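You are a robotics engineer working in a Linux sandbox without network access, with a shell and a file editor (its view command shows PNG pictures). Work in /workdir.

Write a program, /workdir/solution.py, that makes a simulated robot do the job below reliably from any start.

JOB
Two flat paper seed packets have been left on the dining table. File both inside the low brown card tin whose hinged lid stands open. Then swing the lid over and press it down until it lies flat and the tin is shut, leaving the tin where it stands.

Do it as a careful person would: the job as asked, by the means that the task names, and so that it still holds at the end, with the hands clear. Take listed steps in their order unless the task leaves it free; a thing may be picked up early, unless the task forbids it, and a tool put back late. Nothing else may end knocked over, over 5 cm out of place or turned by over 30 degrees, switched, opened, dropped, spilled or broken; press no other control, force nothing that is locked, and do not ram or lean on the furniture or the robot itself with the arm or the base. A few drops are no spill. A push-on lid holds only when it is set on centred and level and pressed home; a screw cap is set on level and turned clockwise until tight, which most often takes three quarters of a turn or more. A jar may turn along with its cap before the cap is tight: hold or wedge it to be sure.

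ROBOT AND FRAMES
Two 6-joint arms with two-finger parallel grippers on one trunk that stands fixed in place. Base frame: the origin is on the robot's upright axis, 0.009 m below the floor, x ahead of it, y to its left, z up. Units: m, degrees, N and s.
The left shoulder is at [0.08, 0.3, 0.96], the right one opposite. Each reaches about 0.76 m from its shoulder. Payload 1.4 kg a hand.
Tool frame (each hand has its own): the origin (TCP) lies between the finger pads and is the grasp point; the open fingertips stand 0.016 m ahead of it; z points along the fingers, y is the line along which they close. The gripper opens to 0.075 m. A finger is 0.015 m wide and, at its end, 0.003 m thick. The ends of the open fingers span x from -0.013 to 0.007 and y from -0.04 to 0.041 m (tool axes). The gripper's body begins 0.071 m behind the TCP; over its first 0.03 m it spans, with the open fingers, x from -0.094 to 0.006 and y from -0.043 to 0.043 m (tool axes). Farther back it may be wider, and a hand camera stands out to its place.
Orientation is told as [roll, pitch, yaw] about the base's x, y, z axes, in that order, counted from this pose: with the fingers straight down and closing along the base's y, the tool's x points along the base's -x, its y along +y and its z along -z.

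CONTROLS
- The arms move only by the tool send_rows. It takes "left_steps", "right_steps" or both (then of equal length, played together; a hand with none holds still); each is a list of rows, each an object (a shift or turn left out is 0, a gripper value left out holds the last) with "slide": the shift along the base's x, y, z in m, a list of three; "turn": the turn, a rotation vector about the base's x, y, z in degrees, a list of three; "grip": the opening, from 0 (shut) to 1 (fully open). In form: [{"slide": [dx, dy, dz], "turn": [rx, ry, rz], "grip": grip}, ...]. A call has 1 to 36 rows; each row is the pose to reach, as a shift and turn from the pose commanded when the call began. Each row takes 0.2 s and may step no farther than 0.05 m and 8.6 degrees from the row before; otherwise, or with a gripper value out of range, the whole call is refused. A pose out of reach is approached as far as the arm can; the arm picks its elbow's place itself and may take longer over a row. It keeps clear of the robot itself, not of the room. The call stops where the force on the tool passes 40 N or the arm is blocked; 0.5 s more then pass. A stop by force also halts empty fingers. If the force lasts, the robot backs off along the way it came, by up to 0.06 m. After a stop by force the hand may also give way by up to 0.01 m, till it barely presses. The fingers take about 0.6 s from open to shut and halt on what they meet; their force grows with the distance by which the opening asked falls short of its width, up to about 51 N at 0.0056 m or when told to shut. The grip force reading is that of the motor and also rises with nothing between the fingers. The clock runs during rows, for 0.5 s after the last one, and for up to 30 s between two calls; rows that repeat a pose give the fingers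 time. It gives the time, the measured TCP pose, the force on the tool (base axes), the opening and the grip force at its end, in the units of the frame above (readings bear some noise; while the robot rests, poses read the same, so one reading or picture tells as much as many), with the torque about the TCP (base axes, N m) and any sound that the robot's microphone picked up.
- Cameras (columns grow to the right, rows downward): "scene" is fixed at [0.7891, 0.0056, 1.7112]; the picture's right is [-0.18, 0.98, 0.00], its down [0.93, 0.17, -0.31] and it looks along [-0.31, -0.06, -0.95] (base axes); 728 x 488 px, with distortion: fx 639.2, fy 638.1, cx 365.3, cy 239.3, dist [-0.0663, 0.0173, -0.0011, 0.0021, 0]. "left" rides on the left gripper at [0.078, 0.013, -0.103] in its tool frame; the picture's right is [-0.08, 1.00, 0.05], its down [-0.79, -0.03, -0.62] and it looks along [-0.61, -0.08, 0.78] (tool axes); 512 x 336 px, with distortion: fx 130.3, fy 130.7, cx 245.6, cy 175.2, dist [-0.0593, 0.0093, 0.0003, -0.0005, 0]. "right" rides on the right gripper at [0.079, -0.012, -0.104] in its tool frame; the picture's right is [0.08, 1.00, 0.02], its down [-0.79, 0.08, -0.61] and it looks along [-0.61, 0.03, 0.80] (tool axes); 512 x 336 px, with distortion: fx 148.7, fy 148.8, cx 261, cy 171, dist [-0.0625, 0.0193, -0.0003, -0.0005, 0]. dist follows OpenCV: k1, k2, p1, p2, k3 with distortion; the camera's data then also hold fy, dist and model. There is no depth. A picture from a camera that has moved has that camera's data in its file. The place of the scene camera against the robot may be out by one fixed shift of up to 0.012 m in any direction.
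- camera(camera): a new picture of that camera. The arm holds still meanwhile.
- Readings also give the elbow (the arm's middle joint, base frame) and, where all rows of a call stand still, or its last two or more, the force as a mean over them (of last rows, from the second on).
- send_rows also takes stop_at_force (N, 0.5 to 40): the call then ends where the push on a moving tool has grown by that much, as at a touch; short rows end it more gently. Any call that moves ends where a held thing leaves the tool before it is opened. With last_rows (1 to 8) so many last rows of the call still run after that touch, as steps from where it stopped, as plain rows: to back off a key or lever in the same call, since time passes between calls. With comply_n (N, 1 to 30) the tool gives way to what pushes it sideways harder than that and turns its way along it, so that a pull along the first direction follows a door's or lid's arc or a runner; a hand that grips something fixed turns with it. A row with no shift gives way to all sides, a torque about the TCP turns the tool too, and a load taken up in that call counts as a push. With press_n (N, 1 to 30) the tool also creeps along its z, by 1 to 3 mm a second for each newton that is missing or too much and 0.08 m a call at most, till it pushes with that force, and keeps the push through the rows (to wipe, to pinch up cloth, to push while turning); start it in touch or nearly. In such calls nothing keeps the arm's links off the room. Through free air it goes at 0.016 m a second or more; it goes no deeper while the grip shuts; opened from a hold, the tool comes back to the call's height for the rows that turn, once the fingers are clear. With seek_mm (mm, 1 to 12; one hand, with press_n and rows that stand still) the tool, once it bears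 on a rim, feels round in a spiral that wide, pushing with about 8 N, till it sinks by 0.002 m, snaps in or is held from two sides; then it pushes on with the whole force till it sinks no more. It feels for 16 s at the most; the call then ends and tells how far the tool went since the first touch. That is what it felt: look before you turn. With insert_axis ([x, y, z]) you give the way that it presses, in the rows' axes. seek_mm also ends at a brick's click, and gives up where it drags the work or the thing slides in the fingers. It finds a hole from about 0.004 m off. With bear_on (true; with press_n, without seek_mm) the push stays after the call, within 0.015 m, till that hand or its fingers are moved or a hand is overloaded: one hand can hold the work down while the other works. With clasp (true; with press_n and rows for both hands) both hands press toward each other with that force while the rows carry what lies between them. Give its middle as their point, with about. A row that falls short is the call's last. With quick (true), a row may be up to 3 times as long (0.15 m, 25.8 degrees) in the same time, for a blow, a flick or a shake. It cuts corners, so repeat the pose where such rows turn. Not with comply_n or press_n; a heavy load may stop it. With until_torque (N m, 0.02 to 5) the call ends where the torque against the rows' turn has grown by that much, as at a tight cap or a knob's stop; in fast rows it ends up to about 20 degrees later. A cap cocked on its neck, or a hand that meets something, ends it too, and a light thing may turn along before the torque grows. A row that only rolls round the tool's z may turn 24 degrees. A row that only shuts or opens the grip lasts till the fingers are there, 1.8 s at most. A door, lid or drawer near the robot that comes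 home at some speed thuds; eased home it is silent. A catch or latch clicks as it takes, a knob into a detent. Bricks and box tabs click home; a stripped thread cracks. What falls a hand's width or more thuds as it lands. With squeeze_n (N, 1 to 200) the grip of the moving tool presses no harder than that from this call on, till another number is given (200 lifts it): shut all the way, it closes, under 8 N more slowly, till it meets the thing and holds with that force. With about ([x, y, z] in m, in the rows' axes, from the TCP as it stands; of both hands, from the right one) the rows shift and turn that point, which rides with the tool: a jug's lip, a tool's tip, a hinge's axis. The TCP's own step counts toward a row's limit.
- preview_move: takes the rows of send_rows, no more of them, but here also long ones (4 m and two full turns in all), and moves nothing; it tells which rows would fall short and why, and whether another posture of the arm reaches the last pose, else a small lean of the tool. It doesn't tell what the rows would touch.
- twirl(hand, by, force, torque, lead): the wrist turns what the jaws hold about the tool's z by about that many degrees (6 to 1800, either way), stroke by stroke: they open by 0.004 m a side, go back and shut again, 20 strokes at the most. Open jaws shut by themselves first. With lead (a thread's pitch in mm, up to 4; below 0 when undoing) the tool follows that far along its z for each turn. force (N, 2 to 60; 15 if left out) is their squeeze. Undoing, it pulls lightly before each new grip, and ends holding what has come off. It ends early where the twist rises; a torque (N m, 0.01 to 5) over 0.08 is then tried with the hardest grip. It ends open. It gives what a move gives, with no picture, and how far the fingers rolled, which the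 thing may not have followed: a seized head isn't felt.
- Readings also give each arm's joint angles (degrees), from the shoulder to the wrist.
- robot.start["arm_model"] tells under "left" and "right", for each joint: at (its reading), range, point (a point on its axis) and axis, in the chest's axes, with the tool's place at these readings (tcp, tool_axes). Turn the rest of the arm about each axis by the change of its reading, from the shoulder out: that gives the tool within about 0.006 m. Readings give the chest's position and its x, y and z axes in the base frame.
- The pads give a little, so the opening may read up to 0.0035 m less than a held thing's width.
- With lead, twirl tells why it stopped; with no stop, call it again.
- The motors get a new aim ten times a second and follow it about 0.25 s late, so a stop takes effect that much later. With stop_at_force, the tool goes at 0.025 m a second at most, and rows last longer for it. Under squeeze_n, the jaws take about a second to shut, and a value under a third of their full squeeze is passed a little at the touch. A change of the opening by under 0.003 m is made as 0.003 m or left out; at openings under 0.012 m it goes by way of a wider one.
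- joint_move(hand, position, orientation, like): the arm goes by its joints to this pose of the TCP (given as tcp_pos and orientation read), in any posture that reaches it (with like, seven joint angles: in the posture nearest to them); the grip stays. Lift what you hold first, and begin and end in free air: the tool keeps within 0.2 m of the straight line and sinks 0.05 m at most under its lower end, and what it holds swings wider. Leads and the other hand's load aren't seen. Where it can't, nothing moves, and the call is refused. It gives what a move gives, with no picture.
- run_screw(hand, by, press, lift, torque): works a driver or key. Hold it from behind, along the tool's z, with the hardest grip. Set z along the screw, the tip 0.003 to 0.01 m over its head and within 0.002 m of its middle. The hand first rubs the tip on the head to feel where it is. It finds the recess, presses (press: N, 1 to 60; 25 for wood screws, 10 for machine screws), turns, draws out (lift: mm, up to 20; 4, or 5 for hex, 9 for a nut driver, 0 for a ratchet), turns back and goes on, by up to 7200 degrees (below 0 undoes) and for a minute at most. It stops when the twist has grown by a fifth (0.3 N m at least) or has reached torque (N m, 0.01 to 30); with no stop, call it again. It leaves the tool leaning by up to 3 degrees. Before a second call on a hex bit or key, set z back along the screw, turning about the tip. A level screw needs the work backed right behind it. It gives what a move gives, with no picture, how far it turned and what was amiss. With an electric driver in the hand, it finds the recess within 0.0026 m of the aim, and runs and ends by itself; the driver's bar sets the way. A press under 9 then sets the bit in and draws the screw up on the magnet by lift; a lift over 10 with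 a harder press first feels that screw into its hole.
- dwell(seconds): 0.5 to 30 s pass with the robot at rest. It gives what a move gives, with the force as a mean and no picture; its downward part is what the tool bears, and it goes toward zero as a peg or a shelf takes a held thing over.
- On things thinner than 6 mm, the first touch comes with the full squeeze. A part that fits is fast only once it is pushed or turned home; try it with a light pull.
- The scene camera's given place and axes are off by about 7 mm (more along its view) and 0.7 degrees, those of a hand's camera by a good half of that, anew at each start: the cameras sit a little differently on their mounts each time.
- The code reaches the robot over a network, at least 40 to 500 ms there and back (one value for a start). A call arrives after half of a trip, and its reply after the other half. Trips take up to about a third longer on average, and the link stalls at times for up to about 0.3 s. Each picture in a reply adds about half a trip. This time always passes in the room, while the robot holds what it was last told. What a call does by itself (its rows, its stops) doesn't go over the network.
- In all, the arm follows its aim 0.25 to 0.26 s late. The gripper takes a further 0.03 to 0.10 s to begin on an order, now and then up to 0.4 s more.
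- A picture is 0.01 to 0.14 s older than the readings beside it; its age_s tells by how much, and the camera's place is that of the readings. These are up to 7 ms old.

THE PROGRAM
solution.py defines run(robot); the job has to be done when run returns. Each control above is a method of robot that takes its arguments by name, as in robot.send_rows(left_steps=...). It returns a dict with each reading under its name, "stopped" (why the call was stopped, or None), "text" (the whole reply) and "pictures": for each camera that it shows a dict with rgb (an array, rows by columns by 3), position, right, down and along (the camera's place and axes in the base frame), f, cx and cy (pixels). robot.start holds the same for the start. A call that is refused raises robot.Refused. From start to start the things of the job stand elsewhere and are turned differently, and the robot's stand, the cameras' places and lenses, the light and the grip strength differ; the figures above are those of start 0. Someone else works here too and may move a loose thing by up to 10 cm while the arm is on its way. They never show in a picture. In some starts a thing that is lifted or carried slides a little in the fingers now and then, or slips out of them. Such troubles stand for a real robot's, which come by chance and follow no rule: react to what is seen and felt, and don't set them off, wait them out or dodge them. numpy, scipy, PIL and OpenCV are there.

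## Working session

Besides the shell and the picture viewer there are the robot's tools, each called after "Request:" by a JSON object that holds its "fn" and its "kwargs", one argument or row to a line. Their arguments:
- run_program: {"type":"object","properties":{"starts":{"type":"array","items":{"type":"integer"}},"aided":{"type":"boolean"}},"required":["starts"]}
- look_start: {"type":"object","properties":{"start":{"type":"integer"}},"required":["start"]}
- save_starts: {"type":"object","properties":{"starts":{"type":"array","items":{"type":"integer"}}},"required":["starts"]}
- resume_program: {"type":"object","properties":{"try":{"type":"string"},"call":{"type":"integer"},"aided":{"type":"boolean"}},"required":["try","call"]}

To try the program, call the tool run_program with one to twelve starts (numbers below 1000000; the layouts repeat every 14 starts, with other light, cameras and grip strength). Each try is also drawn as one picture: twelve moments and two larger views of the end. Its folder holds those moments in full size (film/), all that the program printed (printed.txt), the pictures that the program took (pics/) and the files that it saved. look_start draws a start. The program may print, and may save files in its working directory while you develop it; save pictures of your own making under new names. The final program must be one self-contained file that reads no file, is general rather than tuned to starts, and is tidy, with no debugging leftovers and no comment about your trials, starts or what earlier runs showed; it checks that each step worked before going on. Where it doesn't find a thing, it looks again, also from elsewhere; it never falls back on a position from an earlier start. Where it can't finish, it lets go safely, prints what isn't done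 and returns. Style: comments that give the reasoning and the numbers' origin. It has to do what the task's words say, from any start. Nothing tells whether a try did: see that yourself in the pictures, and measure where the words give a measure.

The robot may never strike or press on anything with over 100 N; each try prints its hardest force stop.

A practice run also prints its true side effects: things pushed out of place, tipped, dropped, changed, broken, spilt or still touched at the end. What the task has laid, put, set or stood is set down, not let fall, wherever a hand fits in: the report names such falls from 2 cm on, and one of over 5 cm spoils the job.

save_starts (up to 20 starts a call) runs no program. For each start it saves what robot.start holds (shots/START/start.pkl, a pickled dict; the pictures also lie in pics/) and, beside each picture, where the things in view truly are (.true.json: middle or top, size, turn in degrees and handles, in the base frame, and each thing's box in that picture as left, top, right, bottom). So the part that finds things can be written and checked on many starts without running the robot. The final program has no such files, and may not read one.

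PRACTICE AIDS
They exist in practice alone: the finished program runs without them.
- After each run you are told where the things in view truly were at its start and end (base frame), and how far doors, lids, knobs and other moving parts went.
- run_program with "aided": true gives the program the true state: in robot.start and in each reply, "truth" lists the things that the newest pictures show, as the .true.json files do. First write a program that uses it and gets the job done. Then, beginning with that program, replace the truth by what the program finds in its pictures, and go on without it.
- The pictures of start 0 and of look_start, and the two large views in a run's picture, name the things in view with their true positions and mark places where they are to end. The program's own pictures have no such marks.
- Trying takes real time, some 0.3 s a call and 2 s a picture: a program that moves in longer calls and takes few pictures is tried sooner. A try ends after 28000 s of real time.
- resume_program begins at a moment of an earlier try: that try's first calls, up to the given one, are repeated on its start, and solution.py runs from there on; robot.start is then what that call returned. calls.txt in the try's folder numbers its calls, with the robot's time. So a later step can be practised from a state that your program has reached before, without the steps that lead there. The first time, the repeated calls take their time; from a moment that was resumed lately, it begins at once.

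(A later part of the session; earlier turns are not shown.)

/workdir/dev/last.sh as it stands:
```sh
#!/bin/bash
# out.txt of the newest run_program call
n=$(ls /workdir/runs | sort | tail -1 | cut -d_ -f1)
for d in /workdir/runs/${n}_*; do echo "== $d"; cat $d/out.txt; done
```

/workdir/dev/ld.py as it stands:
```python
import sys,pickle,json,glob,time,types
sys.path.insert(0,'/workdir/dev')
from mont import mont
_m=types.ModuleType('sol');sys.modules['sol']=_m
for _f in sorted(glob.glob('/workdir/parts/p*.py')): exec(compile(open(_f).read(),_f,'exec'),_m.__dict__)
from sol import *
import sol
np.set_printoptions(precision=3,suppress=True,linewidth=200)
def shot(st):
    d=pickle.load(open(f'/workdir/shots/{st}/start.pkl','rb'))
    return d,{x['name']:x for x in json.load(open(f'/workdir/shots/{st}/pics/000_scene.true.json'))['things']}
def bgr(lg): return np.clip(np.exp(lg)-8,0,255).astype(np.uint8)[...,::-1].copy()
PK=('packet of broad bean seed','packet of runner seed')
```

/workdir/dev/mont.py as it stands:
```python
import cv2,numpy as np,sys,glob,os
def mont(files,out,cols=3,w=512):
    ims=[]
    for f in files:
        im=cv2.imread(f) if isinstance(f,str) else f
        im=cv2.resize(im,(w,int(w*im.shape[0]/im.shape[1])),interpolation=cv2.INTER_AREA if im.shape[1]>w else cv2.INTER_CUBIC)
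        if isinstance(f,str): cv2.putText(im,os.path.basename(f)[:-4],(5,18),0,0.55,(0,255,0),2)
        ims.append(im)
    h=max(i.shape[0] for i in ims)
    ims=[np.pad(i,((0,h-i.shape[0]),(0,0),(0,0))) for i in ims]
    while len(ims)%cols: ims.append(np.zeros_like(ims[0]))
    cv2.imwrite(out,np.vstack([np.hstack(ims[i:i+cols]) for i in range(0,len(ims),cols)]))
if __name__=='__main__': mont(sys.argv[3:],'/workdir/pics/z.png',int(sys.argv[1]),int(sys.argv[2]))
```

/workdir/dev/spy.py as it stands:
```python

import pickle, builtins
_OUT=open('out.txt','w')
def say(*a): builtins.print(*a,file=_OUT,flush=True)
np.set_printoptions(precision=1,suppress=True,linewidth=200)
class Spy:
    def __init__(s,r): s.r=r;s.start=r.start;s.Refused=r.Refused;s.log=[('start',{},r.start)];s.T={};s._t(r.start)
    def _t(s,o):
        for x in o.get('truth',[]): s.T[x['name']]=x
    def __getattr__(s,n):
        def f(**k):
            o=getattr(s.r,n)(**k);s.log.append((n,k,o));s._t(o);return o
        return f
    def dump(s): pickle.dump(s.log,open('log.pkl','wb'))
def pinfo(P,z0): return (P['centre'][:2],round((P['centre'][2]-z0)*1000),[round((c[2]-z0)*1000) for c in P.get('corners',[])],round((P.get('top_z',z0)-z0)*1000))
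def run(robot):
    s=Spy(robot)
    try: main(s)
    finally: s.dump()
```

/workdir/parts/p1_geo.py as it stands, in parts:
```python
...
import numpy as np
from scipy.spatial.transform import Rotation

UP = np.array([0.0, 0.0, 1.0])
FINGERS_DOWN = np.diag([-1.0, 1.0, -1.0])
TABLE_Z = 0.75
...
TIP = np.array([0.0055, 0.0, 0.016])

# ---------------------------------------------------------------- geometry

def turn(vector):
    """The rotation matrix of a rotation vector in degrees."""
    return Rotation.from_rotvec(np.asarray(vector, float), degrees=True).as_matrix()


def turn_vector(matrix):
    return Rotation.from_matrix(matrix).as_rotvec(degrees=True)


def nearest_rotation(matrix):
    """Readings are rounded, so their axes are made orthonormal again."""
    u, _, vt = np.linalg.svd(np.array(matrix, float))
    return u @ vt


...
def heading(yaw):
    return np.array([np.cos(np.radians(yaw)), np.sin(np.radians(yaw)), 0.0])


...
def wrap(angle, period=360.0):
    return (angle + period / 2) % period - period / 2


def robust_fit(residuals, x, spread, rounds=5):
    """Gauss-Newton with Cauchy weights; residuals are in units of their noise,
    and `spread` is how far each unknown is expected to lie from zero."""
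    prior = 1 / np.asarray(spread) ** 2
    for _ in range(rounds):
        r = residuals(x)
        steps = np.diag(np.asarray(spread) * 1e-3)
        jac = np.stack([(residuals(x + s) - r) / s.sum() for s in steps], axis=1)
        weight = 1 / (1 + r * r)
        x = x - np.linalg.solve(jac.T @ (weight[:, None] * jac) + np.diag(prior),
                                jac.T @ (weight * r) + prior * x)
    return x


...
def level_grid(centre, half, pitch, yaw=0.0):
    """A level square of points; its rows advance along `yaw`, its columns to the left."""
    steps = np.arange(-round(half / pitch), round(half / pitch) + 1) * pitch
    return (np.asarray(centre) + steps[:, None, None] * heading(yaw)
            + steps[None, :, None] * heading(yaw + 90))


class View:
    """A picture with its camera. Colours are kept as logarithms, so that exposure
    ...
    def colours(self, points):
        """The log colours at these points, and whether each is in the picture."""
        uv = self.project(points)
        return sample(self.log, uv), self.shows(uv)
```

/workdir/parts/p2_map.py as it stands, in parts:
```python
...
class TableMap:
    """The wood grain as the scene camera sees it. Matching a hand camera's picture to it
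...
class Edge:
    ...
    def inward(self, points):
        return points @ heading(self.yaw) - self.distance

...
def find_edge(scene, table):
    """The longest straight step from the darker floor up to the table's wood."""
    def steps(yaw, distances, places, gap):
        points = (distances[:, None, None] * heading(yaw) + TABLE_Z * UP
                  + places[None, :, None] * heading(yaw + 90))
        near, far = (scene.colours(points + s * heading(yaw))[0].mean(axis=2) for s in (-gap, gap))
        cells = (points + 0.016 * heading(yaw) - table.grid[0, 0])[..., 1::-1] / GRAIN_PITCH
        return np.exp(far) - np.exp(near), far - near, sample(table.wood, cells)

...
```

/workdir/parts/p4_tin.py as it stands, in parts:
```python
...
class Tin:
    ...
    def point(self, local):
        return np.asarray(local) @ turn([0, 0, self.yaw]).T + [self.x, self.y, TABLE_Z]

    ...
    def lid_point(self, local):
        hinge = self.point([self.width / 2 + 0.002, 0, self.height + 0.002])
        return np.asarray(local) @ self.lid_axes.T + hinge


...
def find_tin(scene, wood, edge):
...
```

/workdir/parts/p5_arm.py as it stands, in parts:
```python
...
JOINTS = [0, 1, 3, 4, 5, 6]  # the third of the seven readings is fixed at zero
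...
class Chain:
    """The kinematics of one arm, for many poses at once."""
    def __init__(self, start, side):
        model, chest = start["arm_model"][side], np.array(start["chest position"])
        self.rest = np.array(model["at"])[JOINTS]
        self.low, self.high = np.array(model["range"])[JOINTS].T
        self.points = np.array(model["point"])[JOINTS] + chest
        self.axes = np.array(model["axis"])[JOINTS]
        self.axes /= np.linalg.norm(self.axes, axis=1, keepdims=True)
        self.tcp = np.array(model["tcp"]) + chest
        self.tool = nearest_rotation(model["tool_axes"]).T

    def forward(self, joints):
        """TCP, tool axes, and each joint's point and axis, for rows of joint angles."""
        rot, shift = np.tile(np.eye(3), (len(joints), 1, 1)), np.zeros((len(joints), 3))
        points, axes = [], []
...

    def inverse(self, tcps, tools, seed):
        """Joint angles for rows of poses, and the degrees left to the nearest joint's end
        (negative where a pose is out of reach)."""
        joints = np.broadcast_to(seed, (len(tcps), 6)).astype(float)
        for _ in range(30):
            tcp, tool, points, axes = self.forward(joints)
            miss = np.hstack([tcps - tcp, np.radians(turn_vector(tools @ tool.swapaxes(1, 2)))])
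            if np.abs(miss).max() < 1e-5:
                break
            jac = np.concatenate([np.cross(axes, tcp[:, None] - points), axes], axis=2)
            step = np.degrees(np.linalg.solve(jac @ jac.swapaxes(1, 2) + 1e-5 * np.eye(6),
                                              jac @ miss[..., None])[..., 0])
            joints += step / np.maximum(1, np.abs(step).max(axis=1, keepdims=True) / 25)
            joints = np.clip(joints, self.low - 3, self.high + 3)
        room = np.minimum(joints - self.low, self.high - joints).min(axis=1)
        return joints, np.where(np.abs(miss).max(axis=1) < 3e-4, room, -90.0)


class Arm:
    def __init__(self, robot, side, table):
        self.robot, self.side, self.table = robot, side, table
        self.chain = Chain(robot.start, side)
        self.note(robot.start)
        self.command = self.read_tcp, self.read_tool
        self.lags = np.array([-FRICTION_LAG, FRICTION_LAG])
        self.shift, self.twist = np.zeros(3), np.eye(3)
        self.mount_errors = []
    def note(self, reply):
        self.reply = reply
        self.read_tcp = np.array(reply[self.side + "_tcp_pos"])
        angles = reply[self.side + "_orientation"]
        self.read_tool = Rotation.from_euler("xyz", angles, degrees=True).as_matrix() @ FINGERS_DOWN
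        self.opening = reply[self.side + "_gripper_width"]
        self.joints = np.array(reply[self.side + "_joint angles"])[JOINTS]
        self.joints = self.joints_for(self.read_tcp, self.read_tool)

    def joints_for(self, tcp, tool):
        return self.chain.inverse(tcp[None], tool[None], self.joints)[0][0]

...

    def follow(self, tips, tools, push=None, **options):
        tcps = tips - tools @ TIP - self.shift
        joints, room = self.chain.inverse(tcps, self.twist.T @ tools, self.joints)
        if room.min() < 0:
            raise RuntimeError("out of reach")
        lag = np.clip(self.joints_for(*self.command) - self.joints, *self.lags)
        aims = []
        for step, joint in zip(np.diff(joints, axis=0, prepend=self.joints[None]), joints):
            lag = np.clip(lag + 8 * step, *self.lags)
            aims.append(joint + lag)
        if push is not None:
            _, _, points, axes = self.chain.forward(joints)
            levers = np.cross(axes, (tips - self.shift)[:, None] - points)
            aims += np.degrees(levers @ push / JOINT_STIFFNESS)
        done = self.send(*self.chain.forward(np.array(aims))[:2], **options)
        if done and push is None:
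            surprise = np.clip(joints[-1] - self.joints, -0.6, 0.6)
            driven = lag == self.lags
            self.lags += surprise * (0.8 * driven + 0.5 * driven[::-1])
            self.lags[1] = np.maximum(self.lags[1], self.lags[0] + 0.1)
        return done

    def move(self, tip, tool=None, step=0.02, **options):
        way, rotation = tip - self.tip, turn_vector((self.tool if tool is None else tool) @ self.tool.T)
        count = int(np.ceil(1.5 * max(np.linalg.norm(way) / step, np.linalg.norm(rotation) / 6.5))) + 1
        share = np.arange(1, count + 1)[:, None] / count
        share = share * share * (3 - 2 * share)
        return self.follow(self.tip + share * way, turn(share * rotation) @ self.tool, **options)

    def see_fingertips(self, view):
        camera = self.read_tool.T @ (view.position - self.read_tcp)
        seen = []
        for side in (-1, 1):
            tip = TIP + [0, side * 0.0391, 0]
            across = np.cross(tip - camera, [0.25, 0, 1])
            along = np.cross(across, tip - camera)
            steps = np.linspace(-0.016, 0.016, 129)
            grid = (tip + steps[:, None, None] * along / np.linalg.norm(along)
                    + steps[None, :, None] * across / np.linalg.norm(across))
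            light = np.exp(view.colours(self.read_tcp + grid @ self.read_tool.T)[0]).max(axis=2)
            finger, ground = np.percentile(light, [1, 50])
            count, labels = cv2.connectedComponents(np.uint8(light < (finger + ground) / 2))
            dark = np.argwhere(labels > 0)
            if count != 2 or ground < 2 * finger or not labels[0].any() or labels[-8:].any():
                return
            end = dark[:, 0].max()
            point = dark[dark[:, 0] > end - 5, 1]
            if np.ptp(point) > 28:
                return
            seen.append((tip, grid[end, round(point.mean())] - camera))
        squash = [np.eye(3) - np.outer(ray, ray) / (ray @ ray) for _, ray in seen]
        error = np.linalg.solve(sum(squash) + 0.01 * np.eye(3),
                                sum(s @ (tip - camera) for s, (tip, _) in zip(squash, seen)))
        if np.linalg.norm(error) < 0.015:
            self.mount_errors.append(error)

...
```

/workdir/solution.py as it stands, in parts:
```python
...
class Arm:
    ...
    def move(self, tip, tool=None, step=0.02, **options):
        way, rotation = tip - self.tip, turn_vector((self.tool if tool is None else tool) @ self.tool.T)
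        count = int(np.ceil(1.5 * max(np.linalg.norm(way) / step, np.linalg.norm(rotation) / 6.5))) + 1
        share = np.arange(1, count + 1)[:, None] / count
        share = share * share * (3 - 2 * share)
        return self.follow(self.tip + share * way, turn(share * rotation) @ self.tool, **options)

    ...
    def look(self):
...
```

```bash
cd /workdir && python - <<'E'
s=open('parts/p5_arm.py').read()
i=s.index('    def inverse(');j=s.index('class Arm:')
s=s[:i]+'''    def inverse(self, tcps, tools):
        """Joint angles for rows of poses. Joints 2 to 4 are parallel and the axes of 5 and 6
        meet in the arm's plane, so within the joints' ranges there is a single solution."""
        (base, shoulder, elbow, fourth, fifth, sixth), (a1, a2, _, _, a5, a6) = self.points, self.axes
        wrist = sixth + a6 * (a6 @ (fifth - sixth))
        hand = tools @ self.tool.T
        aim = tcps + hand @ (wrist - self.tcp) - base
        q1 = angle_about(a1, wrist - base, aim)
        unturn = turn(-q1[:, None] * a1)
        aim, hand = base + apply(unturn, aim), unturn @ hand
        pitch = angle_about(a2, a6, hand @ a6)
        link = turn(pitch[:, None] * a2)
        hand = link.swapaxes(1, 2) @ hand
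        aim += link @ (fourth - wrist) - shoulder
        upper, fore = elbow - shoulder, fourth - elbow
        cosine = ((aim * aim).sum(axis=1) - upper @ upper - fore @ fore) / (2 * norm(upper) * norm(fore))
        q3 = np.degrees(np.arccos(np.clip(cosine, -1, 1))) - angle_about(a2, upper, fore)
        q2 = angle_about(a2, upper + turn(q3[:, None] * a2) @ fore, aim)
        joints = self.rest + np.stack([q1, q2, q3, pitch - q2 - q3, angle_about(a5, a6, hand @ a6),
                                       angle_about(a6, a5 @ hand, a5)], axis=1)
        middle = (self.low + self.high) / 2
        return middle + wrap(joints - middle)

    def solve(self, tips, tools):
        return self.inverse(tips - tools @ TIP, tools)

    def slack(self, joints):
        """Degrees left to the nearest end of a joint; negative where a pose is out of reach."""
        return np.minimum(joints - self.low, self.high - joints).min(axis=-1)

    def balls(self, joints, hand):
        """Balls that enclose the arm, as rows of x, y, z, radius; `hand` has those that
        ride with the tool. The links and wrist motors are about 0.09 m thick."""
        tcp, tool, points, _ = self.forward(joints)
        mix = np.array([[0, 2, 2, 0, 0, 0], [0, 0, 4, 0, 0, 0], [0, 0, 3, 1, 0, 0], [0, 0, 2, 2, 0, 0],
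                        [0, 0, 1, 3, 0, 0], [0, 0, 0, 4, 0, 0], [0, 0, 0, 0, 4, 0]]) / 4
        centres = np.hstack([mix @ points, tcp[:, None] + hand[:, :3] @ tool.swapaxes(1, 2)])
        return centres, np.r_[np.full(len(mix), 0.046), hand[:, 3]]


def hand_balls(opening):
    """The gripper as balls in its tool frame."""
    balls = [[-0.0445, 0, z, 0.035] for z in (-0.115, -0.15)]  # motor
    balls += [[x, y, -0.085, 0.014] for x in (-0.082, -0.044, -0.006) for y in (-0.03, 0, 0.03)]
    balls += [[0.083, 0, -0.11, 0.028], [0.04, 0, -0.11, 0.02]]  # camera and its stalk
    for side in (-1, 1):
        balls += [[x, side * (opening / 2 + 0.019), -0.077, 0.014] for x in (-0.078, -0.044, -0.01)]
        balls += [[0.003 - 0.027 * t, side * (opening / 2 + 0.001 + 0.008 * t), 0.013 - 0.07 * t,
                   0.003 + 0.014 * t] for t in (0, 0.15, 0.35, 0.65, 1)]
    return np.array(balls)


'''+s[j:]
s=s.replace('''        self.tool = nearest_rotation(model["tool_axes"]).T
''','''        self.tool = nearest_rotation(model["tool_axes"]).T
        upper, fore = np.diff(self.points[1:4], axis=0)
        straight = self.rest[2] - angle_about(self.axes[2], upper, fore)
        self.low[2] = max(self.low[2], straight + 12)  # a stretched elbow has no hold on the reach
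''')
s=s.replace("self.chain.inverse(tcp[None], tool[None], self.joints)[0][0]","self.chain.inverse(tcp[None], tool[None])[0]")
s=s.replace('''        self.joints = np.array(reply[self.side + "_joint angles"])[JOINTS]
''','')
i=s.index('    def follow(');j=s.index('        lag = np.clip(self.joints_for')
s=s[:i]+'''    def postures(self, tips, tools):
        """Joint angles for true poses. At a joint's end the tool's angle yields, not its place."""
        tips, tools = tips - self.shift, self.twist.T @ tools
        for _ in range(6):
            joints = self.chain.inverse(tips - self.twist @ tools @ TIP, tools)
            joints = np.clip(joints, self.chain.low + 1.5, self.chain.high - 1.5)
            tcps, tools = self.chain.forward(joints)[:2]
        if np.abs(tcps + self.twist @ tools @ TIP - tips).max() > 0.01:
            raise Setback("a pose is out of reach")
        return joints

    def follow(self, tips, tools, **options):
        return self.drive(self.postures(tips, tools), **options)

    def drive(self, joints, push=None, **options):
'''+s[j:]
s=s.replace('''            _, _, points, axes = self.chain.forward(joints)
            levers = np.cross(axes, (tips - self.shift)[:, None] - points)''','''            tcps, tools, points, axes = self.chain.forward(joints)
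            levers = np.cross(axes, (tcps + tools @ TIP)[:, None] - points)''')
s=s.replace('''    def see_fingertips(''','''    def swing(self, stations, **options):
        """Through these postures, easing in and out."""
        fine = np.vstack([np.linspace(a, b, 30) for a, b in zip([self.joints, *stations], stations)])
        tcps, tools = self.chain.forward(fine)[:2]
        rows = np.cumsum(np.r_[0, np.maximum(norm(np.diff(tcps, axis=0), axis=1) / 0.035,
                                             norm(turn_vector(tools[1:] @ tools[:-1].swapaxes(1, 2)), axis=1) / 6.5)])
        at = eased(rows[-1]) * rows[-1]
        return self.drive(np.stack([np.interp(at, rows, joint) for joint in fine.T], axis=1), **options)

    def see_fingertips(''')
s=s.replace('''        count = int(np.ceil(1.5 * max(np.linalg.norm(way) / step, np.linalg.norm(rotation) / 6.5))) + 1
        share = np.arange(1, count + 1)[:, None] / count
        share = share * share * (3 - 2 * share)
''','''        share = eased(max(norm(way) / step, norm(rotation) / 6.5))[:, None]
''')
open('parts/p5_arm.py','w').write(s)
s=open('parts/p1_geo.py').read()
s=s.replace('from scipy','from numpy.linalg import norm\nfrom scipy')
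s=s.replace('''def robust_fit''','''def apply(matrices, vectors):
    return (matrices @ vectors[..., None])[..., 0]


def angle_about(axis, start, end):
    """The turn about a unit axis that takes one vector round to the other's side."""
    return np.degrees(np.arctan2(np.cross(start, end) @ axis,
                                 (start * end).sum(axis=-1) - (start @ axis) * (end @ axis)))


def eased(steps):
    """Shares of a way, up to 1, that start and end gently and never advance by over 1/steps."""
    share = np.linspace(0, 1, int(1.5 * steps) + 3)[1:]
    return share * share * (3 - 2 * share)


def robust_fit''')
s=s.replace('''

# ---------------------------------------------------------------- geometry''','''

class Setback(Exception):
    """A step did not work; the job takes stock and tries again."""


# ---------------------------------------------------------------- geometry''')
open('parts/p1_geo.py','w').write(s)
E
sed -i 's/np\.linalg\.norm/norm/g' parts/p[2-9]*.py
cat > dev/t_ik.py <<'E'
from ld import *
for st in (0,1,12):
  d,T=shot(st)
  for s in ('left','right'):
    C=Chain(d,s);q=np.random.uniform([-60,-20,30,-85,5,-115],[60,100,150,85,175,115],(3000,6))
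    p,R=C.forward(q)[:2];t=time.time();q2=C.inverse(p,R);dt=time.time()-t
    p2,R2=C.forward(q2)[:2]
    print(C.rest,C.low[2].round(1),np.percentile(np.abs(q-q2).max(1),[50,95,100]),np.percentile(norm(p-p2,axis=1),[50,95,100])*1000,round(dt,3))
E
python dev/t_ik.py
```

```text
[ 0.24 26.72 93.21 59.87 89.8  -0.23] 25.8 [  0.012   0.061 180.25 ] [0.044 0.079 0.092] 0.002
[-0.32 26.73 93.5  60.1  90.36 -0.24] 25.8 [  0.003   0.036 185.368] [0.015 0.037 0.052] 0.002
[-37.37   5.75  88.24  85.77  90.67 -37.38] 25.8 [  0.005   0.032 183.897] [0.022 0.043 0.059] 0.002
[-0.04 26.76 93.39 59.66 89.56 -0.28] 25.8 [  0.001   0.006 180.053] [0.003 0.005 0.006] 0.002
[-0.09  4.75 87.8  87.28 90.43 -0.3 ] 25.8 [  0.003   0.019 180.434] [0.013 0.032 0.04 ] 0.002
[25.04  6.09 86.39 87.39 89.53 24.88] 25.8 [  0.002   0.011 180.753] [0.007 0.013 0.017] 0.002
```

```bash
cd /workdir && cat > parts/p6_plan.py <<'E'


# ---------------------------------------------------------------- planning

def box_gap(local, low, high):
    """Distance from a box, negative inside it."""
    out = np.maximum(low - local, local - high)
    return norm(np.maximum(out, 0), axis=-1) + np.minimum(out.max(axis=-1), 0)


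def shortfall(value, wanted):
    """A cost that is 0 from the wanted value up, and 1 where the value is down to 0."""
    return np.maximum(1 - value / wanted, 0) ** 2


class Planner:
    """Rates an arm's poses and finds its ways among the table, the tin and the robot."""

    def __init__(self, arm, other, edge, tin):
        self.arm, self.chain, self.edge, self.tin = arm, arm.chain, edge, tin
        centres, radii = other.chain.balls(other.joints[None], np.array([[-0.02, 0, -0.07, 0.12]]))
        self.other = list(zip(centres[0], radii))

    def gaps(self, joints, hand):
        """For each posture and ball: the gaps to the table, the tin's walls, its lid, the robot."""
        read, radii = self.chain.balls(joints, hand)
        points, tin = read + self.arm.shift, self.tin
        table = np.stack([self.edge.inward(points), points[..., 2] - TABLE_Z], axis=-1)
        local = (points - tin.point([0, 0, 0])) @ turn([0, 0, tin.yaw])
        half = np.array([tin.width, tin.length]) / 2
        walls = np.hypot(box_gap(local[..., :2], 0.002 - half, half - 0.002),
                         np.maximum(local[..., 2] - tin.height, 0)) - 0.002
        lid = box_gap((points - tin.lid_point([0, 0, 0])) @ tin.lid_axes,
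                      [-tin.width - 0.014, -half[1], -0.003], [0, half[1], 0.003])
        # The arms' mounting plate, and the column and the mast on the robot's axis.
        robot = np.minimum(box_gap(read, [-0.06, -0.43, 0.85], [0.18, 0.43, 0.9]),
                           norm(read[..., :2], axis=-1) - 0.07)
        for centre, radius in self.other:
            robot = np.minimum(robot, norm(read - centre, axis=-1) - radius)
        return np.array([box_gap(table, [0, -1], [2, 0]), walls, lid, robot - 0.015]) - radii

    def rate(self, tips, tools, hand, wanted=(0.02, 0.02, 0.025, 0.02)):
        """Costs of candidates, each a series of poses: 0 with the wanted gaps and 12 degrees
        of slack in every joint, 1 or more where something touches or a joint is at its end."""
        tips, count = np.broadcast_to(tips, np.broadcast_shapes(tips.shape, tools.shape[:-1])), len(tools)
        tools = np.broadcast_to(tools, tips.shape + (3,))
        joints = self.chain.solve(tips.reshape(-1, 3) - self.arm.shift, tools.reshape(-1, 3, 3))
        joints = joints.reshape(count, -1, 6)
        costs = shortfall(self.chain.slack(joints).min(axis=1), 12)
        fit = costs < 1
        if fit.any():
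            gaps = self.gaps(joints[fit].reshape(-1, 6), hand).reshape(4, fit.sum(), -1).min(axis=2)
            costs[fit] += sum(shortfall(gap, want) for gap, want in zip(gaps, wanted) if want)
        return np.where(fit, costs, np.inf)

    def route(self, goal, hand):
        """Stations that lead to a posture: by one more posture where the direct way is tight."""
        start, random = self.arm.joints, np.random.default_rng(0)
        # No ball need keep farther off than it is at the ends of the way.
        wanted = np.minimum(self.gaps(np.array([start, goal]), hand).min(axis=1), 0.035) - 0.005
        vias = (start + goal) / 2 + (np.linspace(0, 1, 400)[:, None]
                                     * random.normal(0, [25, 40, 40, 30, 25, 25], (400, 6)))
        vias = np.clip(vias, self.chain.low + 3, self.chain.high - 3)
        share = np.linspace(0, 1, 16)[:, None, None]
        ways = np.vstack([start + share * (vias - start), goal + share * (vias - goal)])
        spare = (self.gaps(ways.reshape(-1, 6), hand) - wanted[:, None]).min(axis=(0, 2))
        spare = np.minimum(spare.reshape(-1, len(vias)).min(axis=0), 0)
        best = np.argmin(norm(vias - start, axis=1) + norm(vias - goal, axis=1) - 2e4 * spare)
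        if spare[best] < -0.008:
            raise Setback("there is no clear way for the arm")
        return [vias[best], goal]


def combinations(*ranges):
    return [a.ravel() for a in np.meshgrid(*ranges, indexing="ij")]


def flat_hand(yaw, pitch, spin):
    """Fingers along a heading and pitched down; at a spin of 90 one lies over the other."""
    angles = np.stack(np.broadcast_arrays(yaw, pitch - 90, -spin), axis=-1)
    tools = Rotation.from_euler("ZYZ", angles.reshape(-1, 3), degrees=True).as_matrix()
    return tools.reshape(angles.shape + (3,)) @ FINGERS_DOWN


PINCH_OPENING = 0.05


def plan_pinch(planner, places):
    edge = planner.edge
    along, yaw, pitch, spin = combinations(places, np.arange(-80, 81, 5), np.arange(10, 51, 5),
                                           [-110, -100, -90, -80, -70, 70, 80, 90, 100, 110])
    tools = flat_hand(edge.yaw + yaw, pitch, spin)
    tips = edge.point(along[:, None], -0.006) + 0.008 * UP
    back = tips - 0.05 * tools[:, :, 2] * [1, 1, 0]
    normal = tools[:, :, 1] / tools[:, 2:, 1]
    dig = np.maximum(0.06 * normal @ heading(edge.yaw) + 0.026 * np.abs(normal @ heading(edge.yaw + 90)), 0)
    hand = hand_balls(PINCH_OPENING)
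    costs = planner.rate(np.stack([tips, back, back + 0.1 * UP, tips + 0.1 * UP], axis=1), tools[:, None],
                         hand[hand[:, 2] < -0.03], (0.012, 0.02, 0.025, 0.02))
    costs += (dig / 0.06) ** 2 + 0.5 * (normal[:, :2] ** 2).sum(axis=1)
    costs = costs.reshape(len(places), -1)
    best = costs.argmin(axis=1) + np.arange(len(places)) * costs.shape[1]
    return costs.min(axis=1), tools[best], np.c_[yaw, pitch, spin, dig * 1000][best]
E
cat > dev/t_pl.py <<'E'
from ld import *
class R: pass
def setup(st):
    d,T=shot(st);v=View(d['pictures']['scene']);M=TableMap(v);e=find_edge(v,M)
    c,sh=v.colours(level_grid([0.55,0,TABLE_Z],0.2,0.005));wood=np.median(c[sh],axis=0)
    t=find_tin(v,wood,e)[0][1];r=R();r.start=d
    A=[Arm(r,s,M) for s in ('left','right')]
    for a in A: a.joints=np.array([0,5,88,87,90,0.])
    return v,e,t,A
if __name__=='__main__':
  for st in map(int,sys.argv[1:]):
    v,e,t,A=setup(st);print(st,np.round([e.yaw,e.distance,*e.ends],3))
    pl=np.arange(-0.35,0.36,0.07)+round(np.mean(e.ends),1)
    for a,o in (A,A[::-1])[1 if st!=7 else 0:]:
        t0=time.time();c,_,p=plan_pinch(Planner(a,o,e,t),pl)
        print(a.side,round(time.time()-t0,1),' '.join('[%.2f c%.2f h%d p%d s%d d%d]'%(x,y,*z) for x,y,z in zip(pl,c,p)))
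E
python dev/t_pl.py 0 2 13 7
```

```text
0 [-1.275  0.362 -0.288  0.28 ]
right 1.1 [-0.35 c0.16 h-80 p15 s110 d0] [-0.28 c0.20 h80 p20 s-110 d0] [-0.21 c0.31 h80 p10 s-110 d0] [-0.14 c0.50 h80 p40 s70 d4] [-0.07 c0.50 h80 p40 s70 d4] [0.00 c0.50 h80 p40 s70 d4] [0.07 c0.50 h80 p40 s70 d4] [0.14 c0.50 h80 p40 s70 d4] [0.21 c0.50 h80 p40 s70 d4] [0.28 c0.85 h80 p35 s70 d0] [0.35 c2.85 h80 p25 s-100 d6]
2 [ 1.269  0.297 -0.256  0.4  ]
right 0.8 [-0.25 c3.20 h80 p45 s70 d7] [-0.18 c3.37 h80 p45 s70 d7] [-0.11 c3.55 h80 p45 s70 d7] [-0.04 c3.72 h80 p45 s70 d7] [0.03 c3.89 h80 p45 s70 d7] [0.10 c4.06 h80 p45 s70 d7] [0.17 c4.21 h80 p45 s70 d7] [0.24 c4.36 h80 p45 s70 d7] [0.31 c5.61 h65 p30 s90 d28] [0.38 c8.15 h60 p30 s90 d30] [0.45 cinf h-80 p10 s-110 d26]
13 [ 3.675  0.396 -0.32   0.32 ]
right 1.1 [-0.35 c0.17 h45 p15 s100 d20] [-0.28 c0.19 h45 p15 s100 d20] [-0.21 c0.40 h50 p25 s70 d15] [-0.14 c0.40 h50 p30 s80 d27] [-0.07 c0.44 h50 p30 s80 d27] [0.00 c0.36 h80 p20 s-80 d23] [0.07 c0.25 h80 p20 s-80 d23] [0.14 c0.21 h80 p25 s-90 d16] [0.21 c0.27 h80 p25 s-90 d16] [0.28 c0.48 h80 p25 s-90 d16] [0.35 c3.06 h80 p20 s-100 d2]
7 [-41.264   0.253  -0.048   0.656]
left 1.4 [-0.05 c5.83 h-65 p30 s-90 d28] [0.02 c4.25 h-80 p40 s-70 d4] [0.09 c1.55 h-80 p50 s-70 d12] [0.16 c2.38 h-55 p40 s-70 d30] [0.23 c0.21 h-40 p15 s-70 d9] [0.30 c0.05 h-40 p10 s-90 d11] [0.37 c0.05 h-30 p10 s-90 d11] [0.44 c0.05 h-15 p10 s-90 d11] [0.51 c0.05 h-5 p10 s-90 d10] [0.58 c0.05 h0 p10 s-90 d10] [0.65 c0.05 h0 p10 s-90 d10]
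right 0.6 [-0.05 c8.14 h-80 p45 s-80 d22] [0.02 c7.04 h-40 p45 s-70 d53] [0.09 c7.37 h-20 p45 s-70 d67] [0.16 c5.58 h80 p45 s70 d7] [0.23 c4.48 h10 p50 s-110 d84] [0.30 c1.84 h80 p50 s-90 d42] [0.37 c0.95 h80 p45 s-90 d36] [0.44 c0.62 h45 p30 s70 d25] [0.51 c0.52 h55 p25 s80 d19] [0.58 c7.39 h70 p20 s80 d7] [0.65 cinf h-80 p10 s-110 d26]
```

```bash
cd /workdir && cat > dev/e3.py <<'E'
def main(robot):
    scene=View(robot.start['pictures']['scene']);M=TableMap(scene);E=find_edge(scene,M)
    c,sh=scene.colours(level_grid([0.55,0,TABLE_Z],0.2,0.005));wood=np.median(c[sh],axis=0)
    tin=find_tin(scene,wood,E)[0][1];A=[Arm(robot,s,M) for s in ('left','right')]
    a=A[1]
    def probe(p0,p1,R,pre):
        P=np.vstack([pre,np.linspace(p0,p1,31)])
        rows=[{'slide':(p-a.command[0]).tolist(),'turn':turn_vector(R@a.command[1].T).tolist()} for p in P]
        say(np.array(p0)*1000,np.array(p1)*1000,robot.preview_move(right_steps=rows)['text'][:330].replace('\n',' '))
    if tin.yaw>40:
        for z in (0.82,0.80,0.78,0.74,0.72,0.70): probe([0.33,-0.1,z],[0.18,-0.1,z],FINGERS_DOWN,[0.36,-0.1,z])
        probe([0.30,0.15,0.70],[0.30,0.15,0.85],flat_hand(45,15,90),[0.36,0.15,0.70])
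    best=[]
    yaw,pitch,spin=combinations(np.arange(-180,180,15),np.arange(45,91,15),np.arange(-180,180,15))
    tools=flat_hand(yaw,pitch,spin);hand=hand_balls(0)
    spot=[-tin.width+0.02,0,0.004]
    for a,o in (A,A[::-1]):
        cost=0.3*((90-pitch)/45)**2+0.1*np.abs(tools[:,:,0]@heading(tin.yaw))
        for ang,off in ((tin.lid,0.025),(60,0),(30,0),(0,0)):
            t=replace(tin,lid=ang)
            cost=cost+Planner(a,o,E,t).rate(t.lid_point(spot+off*UP),tools[:,None],hand[hand[:,2]<-0.04])
        best.append((cost.min(),a.side,a,o,tools[cost.argmin()],np.c_[yaw,pitch,spin][cost.argmin()]))
    c,_,a,o,R,par=min(best);say(tin,c,a.side,par)
    def st(tag):
        T=robot.T;say(tag,'tip',(a.tip-tin.point([0,0,tin.height]))@turn([0,0,tin.yaw])*1000,a.located,'lid',T['recipes tin lid']['now'],T['recipes tin']['centre'],T['recipes tin']['yaw'],T['recipes tin']['tilt'],a.reply[a.side+'_force'],(a.reply['stopped'] or '')[:40],{k:v for k,v in a.reply.items() if 'sound' in k or 'hear' in k},len(robot.log)-1)
    P=Planner(a,o,E,tin);p=tin.lid_point(spot+0.022*UP)
    a.swing(P.route(a.postures(p[None]+0.06*UP,R[None])[0],hand_balls(0.075)));a.look();st('above')
    a.move(p+0.06*UP,R,opening=0);a.look();a.move(p,R,step=0.01);a.look();st('behind')
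    prev=tin.lid+12
    for ang in (85,70,55,40,25,10,3,0):
        S=eased((prev-ang)/4);tips=np.array([replace(tin,lid=prev+s*(ang-prev)).lid_point(spot) for s in S])
        a.follow(tips,np.tile(R,(len(S),1,1)));a.look();robot.camera(camera='scene');st(ang);prev=ang
    for f in (3,7,12):
        a.move(tips[-1],R,push=-f*UP);a.look();st('F%d'%f)
    a.move(tips[-1],R);a.move(tips[-1]+0.06*UP,R);a.look();st('up');robot.camera(camera='scene')
E
cat parts/p*.py dev/spy.py dev/e3.py > solution.py
```

```text
(no output)
```

Request:
{"fn": "run_program", "kwargs": {
  "starts": [13,4],
  "aided": true
}}

```text
start 13: the program crashed; ended at 2 s after 7 calls; force stops 0; side effects: none; picture: runs/011_start13/film.png
truly, at the start (base frame, m): packet of broad bean seed middle [0.403, 0.154, 0.762], turned -130.0 degrees; recipes tin middle [0.579, 0.02, 0.786], turned -14.0 degrees; packet of runner seed middle [0.476, -0.234, 0.762], turned -46.0 degrees; recipes tin lid middle [0.598, 0.096, 0.878], turned to 103.6 degrees (shut 0.0, open 105.0); tea plate middle [0.807, 0.214, 0.775], turned 171.0 degrees; place mat middle [0.807, 0.214, 0.762], turned 171.0 degrees
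truly, at the end (base frame, m): packet of broad bean seed middle [0.403, 0.154, 0.762], turned -130.0 degrees; recipes tin middle [0.579, 0.02, 0.786], turned -14.0 degrees; packet of runner seed middle [0.476, -0.234, 0.762], turned -46.0 degrees; recipes tin lid middle [0.598, 0.096, 0.878], turned to 103.6 degrees (shut 0.0, open 105.0); tea plate middle [0.807, 0.214, 0.775], turned 171.0 degrees; place mat middle [0.807, 0.214, 0.762], turned 171.0 degrees
truly, parts that move: recipes tin lid turns from 0 (shut) to 105 (open) degrees: 103.6 at the start, 103.6 to 103.6 on the way, 103.6 at the end
Traceback (most recent call last):
  File "solution.py", line 871, in run
    try: main(s)
         ~~~~^^^
  File "solution.py", line 899, in main
    a.swing(P.route(a.postures(p[None]+0.06*UP,R[None])[0],hand_balls(0.075)));a.look();st('above')
                    ~~~~~~~~~~^^^^^^^^^^^^^^^^^^^^^^^^^
  File "solution.py", line 670, in postures
    raise Setback("a pose is out of reach")
<run_path>.Setback: a pose is out of reach

start 4: the program crashed; ended at 0 s after 0 calls; force stops 0; side effects: none; picture: runs/011_start4/film.png
truly, at the start (base frame, m): packet of broad bean seed middle [0.481, 0.156, 0.76], turned -105.0 degrees; recipes tin middle [0.624, -0.059, 0.783], turned -91.0 degrees; packet of runner seed middle [0.641, -0.273, 0.76], turned 86.0 degrees; recipes tin lid middle [0.685, -0.06, 0.87], turned to 92.5 degrees (shut 0.0, open 105.0); sugar lump middle [0.81, -0.187, 0.778], turned 19.0 degrees; sugar lump middle [0.817, -0.207, 0.778], turned 19.0 degrees; sugar bowl middle [0.822, -0.194, 0.79], turned 19.0 degrees
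truly, at the end (base frame, m): packet of broad bean seed middle [0.481, 0.156, 0.76], turned -105.0 degrees; recipes tin middle [0.624, -0.059, 0.783], turned -91.0 degrees; packet of runner seed middle [0.641, -0.273, 0.76], turned 86.0 degrees; recipes tin lid middle [0.685, -0.06, 0.87], turned to 92.5 degrees (shut 0.0, open 105.0); sugar lump middle [0.81, -0.187, 0.778], turned 19.0 degrees; sugar lump middle [0.817, -0.207, 0.778], turned 19.0 degrees; sugar bowl middle [0.822, -0.194, 0.79], turned 19.0 degrees
truly, parts that move: recipes tin lid turns from 0 (shut) to 105 (open) degrees: 92.5 at the start, 92.5 to 92.5 on the way, 92.5 at the end
Traceback (most recent call last):
  File "solution.py", line 871, in run
    try: main(s)
         ~~~~^^^
  File "solution.py", line 899, in main
    a.swing(P.route(a.postures(p[None]+0.06*UP,R[None])[0],hand_balls(0.075)));a.look();st('above')
                    ~~~~~~~~~~^^^^^^^^^^^^^^^^^^^^^^^^^
  File "solution.py", line 670, in postures
    raise Setback("a pose is out of reach")
<run_path>.Setback: a pose is out of reach
```

```bash
cd /workdir && dev/last.sh
```

```text
== /workdir/runs/011_start13
[ 330. -100.  820.] [ 180. -100.  820.] every row is in reach
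[ 330. -100.  800.] [ 180. -100.  800.] every row is in reach
[ 330. -100.  780.] [ 180. -100.  780.] every row is in reach
[ 330. -100.  740.] [ 180. -100.  740.] right hand would fall short: row 17, 18, 19, 20, 21, 22, 23, 24, 25, 26, 27, 28, 29, 30, 31, 32 (row 17: the arm would meet the robot's body; short by 0.007 m and 0.0 degrees; no clear posture reaches the last pose from here; it does with the tool turned by [0.0, 15.0, 0.0] degrees about the base axes)
[ 330. -100.  720.] [ 180. -100.  720.] right hand would fall short: row 16, 17, 18, 19, 20, 21, 22, 23, 24, 25, 26, 27, 28, 29, 30, 31, 32 (row 16: the arm would meet the robot's body; short by 0.006 m and 0.0 degrees; no clear posture reaches the last pose from here)
[ 330. -100.  700.] [ 180. -100.  700.] right hand would fall short: row 16, 17, 18, 19, 20, 21, 22, 23, 24, 25, 26, 27, 28, 29, 30, 31, 32 (row 16: the arm would meet the robot's body; short by 0.006 m and 0.0 degrees; no clear posture reaches the last pose from here)
[300. 150. 700.] [300. 150. 850.] right hand would fall short: row 2, 3, 4, 5, 6, 7, 8, 9, 10, 11, 12, 13, 14, 15, 16, 17, 18, 19, 20, 21, 22, 23, 24, 25, 26, 27, 28, 29, 30, 31, 32 (row 2: the arm would meet the robot's body; short by 0.022 m and 0.0 degrees; no clear posture reaches the last pose from here; it does with the tool turned by [-11.0, 11.0, 0.0] de
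Tin(x=np.float64(0.6083890107107046), y=np.float64(0.03596540271734958), yaw=np.float64(76.23508678763304), length=np.float64(0.16989707125492595), lid=np.float64(102.63564314291365)) 0.2189824092306395 left [-15  60 -60]
== /workdir/runs/011_start4
Tin(x=np.float64(0.6280566610051336), y=np.float64(-0.05793352152444631), yaw=np.float64(-1.5812151060196369), length=np.float64(0.15761656191552814), lid=np.float64(91.71537961832615)) 0.49432126442726654 right [ 30  45 -90]
```

```bash
cd /workdir && python - <<'E'
s=open('dev/e3.py').read()
i=s.index('    def probe');j=s.index('    best=[]')
s=s[:i]+s[j:]
s=s.replace("np.arange(45,91,15)","np.arange(15,91,15)")
s=s.replace("        best.append(","        cost=cost+Planner(a,o,E,tin).rate(tin.lid_point(spot+0.022*UP)+0.06*UP,tools[:,None],hand)\n        best.append(")
s=s.replace("say(tin,c","say(np.array(astuple(tin))*[1000,1000,1,1000,1],c")
open('dev/e3.py','w').write(s)
E
cat parts/p*.py dev/spy.py dev/e3.py > solution.py
```

```text
(no output)
```

Request:
{"fn": "run_program", "kwargs": {
  "starts": [13,4],
  "aided": true
}}

```text
start 13: the program crashed; ended at 33 s after 37 calls; force stops 0; side effects: recipe tin lid is still touched; picture: runs/012_start13/film.png
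truly, at the start (base frame, m): packet of broad bean seed middle [0.403, 0.154, 0.762], turned -130.0 degrees; recipes tin middle [0.579, 0.02, 0.786], turned -14.0 degrees; packet of runner seed middle [0.476, -0.234, 0.762], turned -46.0 degrees; recipes tin lid middle [0.598, 0.096, 0.878], turned to 103.6 degrees (shut 0.0, open 105.0); tea plate middle [0.807, 0.214, 0.775], turned 171.0 degrees; place mat middle [0.807, 0.214, 0.762], turned 171.0 degrees
truly, at the end (base frame, m): packet of broad bean seed middle [0.403, 0.154, 0.762], turned -130.0 degrees; recipes tin middle [0.58, 0.019, 0.786], turned -14.0 degrees; packet of runner seed middle [0.476, -0.234, 0.762], turned -46.0 degrees; recipes tin lid middle [0.579, 0.015, 0.817], turned to -0.0 degrees (shut 0.0, open 105.0); sugar lump middle [0.858, -0.066, 0.78], turned 55.0 degrees; sugar lump middle [0.87, -0.05, 0.78], turned 55.0 degrees; sugar bowl middle [0.873, -0.064, 0.791], turned 55.0 degrees; sugar lump middle [0.875, -0.078, 0.78], turned 55.0 degrees; sugar lump middle [0.887, -0.063, 0.78], turned 55.0 degrees; tea plate middle [0.807, 0.214, 0.775], turned 171.0 degrees; place mat middle [0.807, 0.214, 0.762], turned 171.0 degrees; toast rack middle [0.896, -0.291, 0.791], turned 28.0 degrees
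truly, parts that move: recipes tin lid turns from 0 (shut) to 105 (open) degrees: 103.6 at the start, -0 to 103.6 on the way, -0 at the end
Traceback (most recent call last):
  File "solution.py", line 871, in run
    try: main(s)
         ~~~~^^^
  File "solution.py", line 901, in main
    a.move(tips[-1],R);a.move(tips[-1]+0.06*UP,R);a.look();st('up');robot.camera(camera='scene')
    ~~~~~~^^^^^^^^^^^^
  File "solution.py", line 697, in move
    return self.follow(self.tip + share * way, turn(share * rotation) @ self.tool, **options)
           ~~~~~~~~~~~^^^^^^^^^^^^^^^^^^^^^^^^^^^^^^^^^^^^^^^^^^^^^^^^^^^^^^^^^^^^^^^^^^^^^^^
  File "solution.py", line 674, in follow
    return self.drive(self.postures(tips, tools), **options)
           ~~~~~~~~~~^^^^^^^^^^^^^^^^^^^^^^^^^^^^^^^^^^^^^^^
  File "solution.py", line 686, in drive
    done = self.send(*self.chain.forward(np.array(aims))[:2], **options)
  File "solution.py", line 652, in send
    self.note(self.robot.send_rows(**{self.side + "_steps": rows}, **options))
              ~~~~~~~~~~~~~~~~~~~~^^^^^^^^^^^^^^^^^^^^^^^^^^^^^^^^^^^^^^^^^^^
  File "solution.py", line 865, in f
    o=getattr(s.r,n)(**k);s.log.append((n,k,o));s._t(o);return o
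Refused: row 1 steps farther than a row can; nothing moved

start 4: the program crashed; ended at 43 s after 35 calls; force stops 0; side effects: recipe tin is still touched; picture: runs/012_start4/film.png
truly, at the start (base frame, m): packet of broad bean seed middle [0.481, 0.156, 0.76], turned -105.0 degrees; recipes tin middle [0.624, -0.059, 0.783], turned -91.0 degrees; packet of runner seed middle [0.641, -0.273, 0.76], turned 86.0 degrees; recipes tin lid middle [0.685, -0.06, 0.87], turned to 92.5 degrees (shut 0.0, open 105.0); sugar lump middle [0.81, -0.187, 0.778], turned 19.0 degrees; sugar lump middle [0.817, -0.207, 0.778], turned 19.0 degrees; sugar bowl middle [0.822, -0.194, 0.79], turned 19.0 degrees
truly, at the end (base frame, m): packet of broad bean seed middle [0.481, 0.156, 0.76], turned -105.0 degrees; recipes tin middle [0.624, -0.059, 0.783], turned -91.0 degrees; packet of runner seed middle [0.641, -0.273, 0.76], turned 86.0 degrees; recipes tin lid middle [0.698, -0.06, 0.867], turned to 105.0 degrees (shut 0.0, open 105.0); sugar lump middle [0.81, -0.187, 0.778], turned 19.0 degrees; sugar bowl middle [0.822, -0.194, 0.79], turned 19.0 degrees; sugar lump middle [0.829, -0.18, 0.778], turned 19.0 degrees; sugar lump middle [0.817, -0.207, 0.778], turned 19.0 degrees; sugar lump middle [0.835, -0.201, 0.778], turned 19.0 degrees; tea plate middle [0.857, 0.129, 0.773], turned -173.0 degrees; place mat middle [0.857, 0.129, 0.76], turned -173.0 degrees
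truly, parts that move: recipes tin lid turns from 0 (shut) to 105 (open) degrees: 92.5 at the start, 92.5 to 105 on the way, 105 at the end
Traceback (most recent call last):
  File "solution.py", line 871, in run
    try: main(s)
         ~~~~^^^
  File "solution.py", line 900, in main
    a.move(tips[-1],R,push=-f*UP);a.look();st('F%d'%f)
    ~~~~~~^^^^^^^^^^^^^^^^^^^^^^^
  File "solution.py", line 697, in move
    return self.follow(self.tip + share * way, turn(share * rotation) @ self.tool, **options)
           ~~~~~~~~~~~^^^^^^^^^^^^^^^^^^^^^^^^^^^^^^^^^^^^^^^^^^^^^^^^^^^^^^^^^^^^^^^^^^^^^^^
  File "solution.py", line 674, in follow
    return self.drive(self.postures(tips, tools), **options)
           ~~~~~~~~~~^^^^^^^^^^^^^^^^^^^^^^^^^^^^^^^^^^^^^^^
  File "solution.py", line 686, in drive
    done = self.send(*self.chain.forward(np.array(aims))[:2], **options)
  File "solution.py", line 652, in send
    self.note(self.robot.send_rows(**{self.side + "_steps": rows}, **options))
              ~~~~~~~~~~~~~~~~~~~~^^^^^^^^^^^^^^^^^^^^^^^^^^^^^^^^^^^^^^^^^^^
  File "solution.py", line 865, in f
    o=getattr(s.r,n)(**k);s.log.append((n,k,o));s._t(o);return o
Refused: row 1 steps farther than a row can; nothing moved
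```

```bash
cd /workdir && dev/last.sh
```

```text
== /workdir/runs/012_start13
[608.4  36.   76.2 169.9 102.6] 0.232340654919736 left [ -30   60 -105]
above tip [131.5 -15.5 140.7] True lid 103.6 [0.579, 0.02, 0.786] -14.0 0 [-13.0, 2.0, -4.3]  {} 2
behind tip [106.7  -0.5  91.7] True lid 103.6 [0.579, 0.02, 0.786] -14.0 0 [-4.4, 0.3, 1.5]  {} 6
85 tip [59.4 -4.2 99.3] True lid 84.1 [0.579, 0.02, 0.786] -14.0 0 [2.5, -0.7, -0.6]  {} 9
70 tip [30.9  1.  92.2] True lid 66.0 [0.579, 0.02, 0.786] -14.0 0 [-3.5, 1.9, 0.1]  {} 12
55 tip [ 7.6 -0.9 84.7] True lid 51.9 [0.579, 0.02, 0.786] -14.0 0 [-2.1, 0.7, 1.5]  {} 15
40 tip [-11.8   0.2  67.4] True lid 36.6 [0.579, 0.02, 0.786] -14.0 0 [0.8, -0.3, 0.8]  {} 18
25 tip [-25.8  -0.   47.9] True lid 16.4 [0.579, 0.02, 0.786] -14.0 0 [0.1, 1.3, 2.0]  {} 21
10 tip [-33.8   0.5  21.8] True lid 3.4 [0.579, 0.02, 0.786] -14.0 0 [0.7, 0.6, 2.0]  {} 24
3 tip [-35.5  -2.   15.2] True lid 2.4 [0.579, 0.02, 0.786] -14.0 0 [-0.4, 0.0, 3.3]  {} 27
0 tip [-36.2  -4.3  15. ] True lid 2.3 [0.58, 0.019, 0.786] -14.0 0 [0.1, 0.3, 3.6]  {} 30
F3 tip [-36.5  -4.5  13.9] True lid 1.7 [0.58, 0.019, 0.786] -14.0 0 [1.2, -0.2, 9.1]  {} 32
F7 tip [-36.2  -4.4  13.9] True lid 1.7 [0.58, 0.019, 0.786] -14.0 0 [-4.3, 3.5, 9.9]  {} 34
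F12 tip [-36.5  -4.1  11.6] True lid -0.0 [0.58, 0.019, 0.786] -14.0 0 [-1.9, 1.7, 15.6]  {'heard': 'click'} 36
== /workdir/runs/012_start4
[628.1 -57.9  -1.6 157.6  91.7] 0.5991164978487132 right [  15   30 -105]
above tip [ 85.   -4.2 134.3] True lid 99.0 [0.624, -0.059, 0.783] -91.0 0 [-9.7, -5.3, 0.4]  {} 2
behind tip [ 87.7   0.8 100.1] True lid 105.0 [0.625, -0.059, 0.785] -91.0 2 [-3.7, -1.9, 0.9]  {} 6
85 tip [50.1  1.1 87.4] True lid 105.0 [0.624, -0.059, 0.783] -91.0 0 [6.4, 2.9, -1.6]  {} 9
70 tip [31.2  1.7 85.6] True lid 105.0 [0.624, -0.059, 0.783] -91.0 0 [5.9, 2.3, -1.4]  {} 12
55 tip [ 8.5 -1.6 78.8] True lid 105.0 [0.624, -0.059, 0.783] -91.0 0 [5.2, 2.8, -2.1]  {} 15
40 tip [-7.7 -0.  62.2] True lid 105.0 [0.624, -0.059, 0.783] -91.0 0 [4.8, 2.9, -0.6]  {} 18
25 tip [-24.9  -0.1  40.1] True lid 105.0 [0.624, -0.059, 0.783] -91.0 0 [0.4, 0.5, 1.8]  {} 21
10 tip [-29.7   0.1  20.7] True lid 105.0 [0.624, -0.059, 0.783] -91.0 0 [-0.5, -0.6, 2.6]  {} 24
3 tip [-31.2  -0.   11.3] True lid 105.0 [0.624, -0.059, 0.783] -91.0 0 [1.0, 0.5, 1.9]  {} 27
0 tip [-32.8  -0.    6. ] True lid 105.0 [0.624, -0.059, 0.783] -91.0 0 [1.5, 0.5, 2.1]  {} 30
F3 tip [-35.5  -1.9  -0.6] True lid 105.0 [0.624, -0.059, 0.783] -91.0 0 [-2.0, -0.9, 3.3]  {} 32
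F7 tip [-36.1  -2.   -1.1] True lid 105.0 [0.624, -0.059, 0.783] -91.0 0 [2.0, 3.0, 4.1]  {} 34
```

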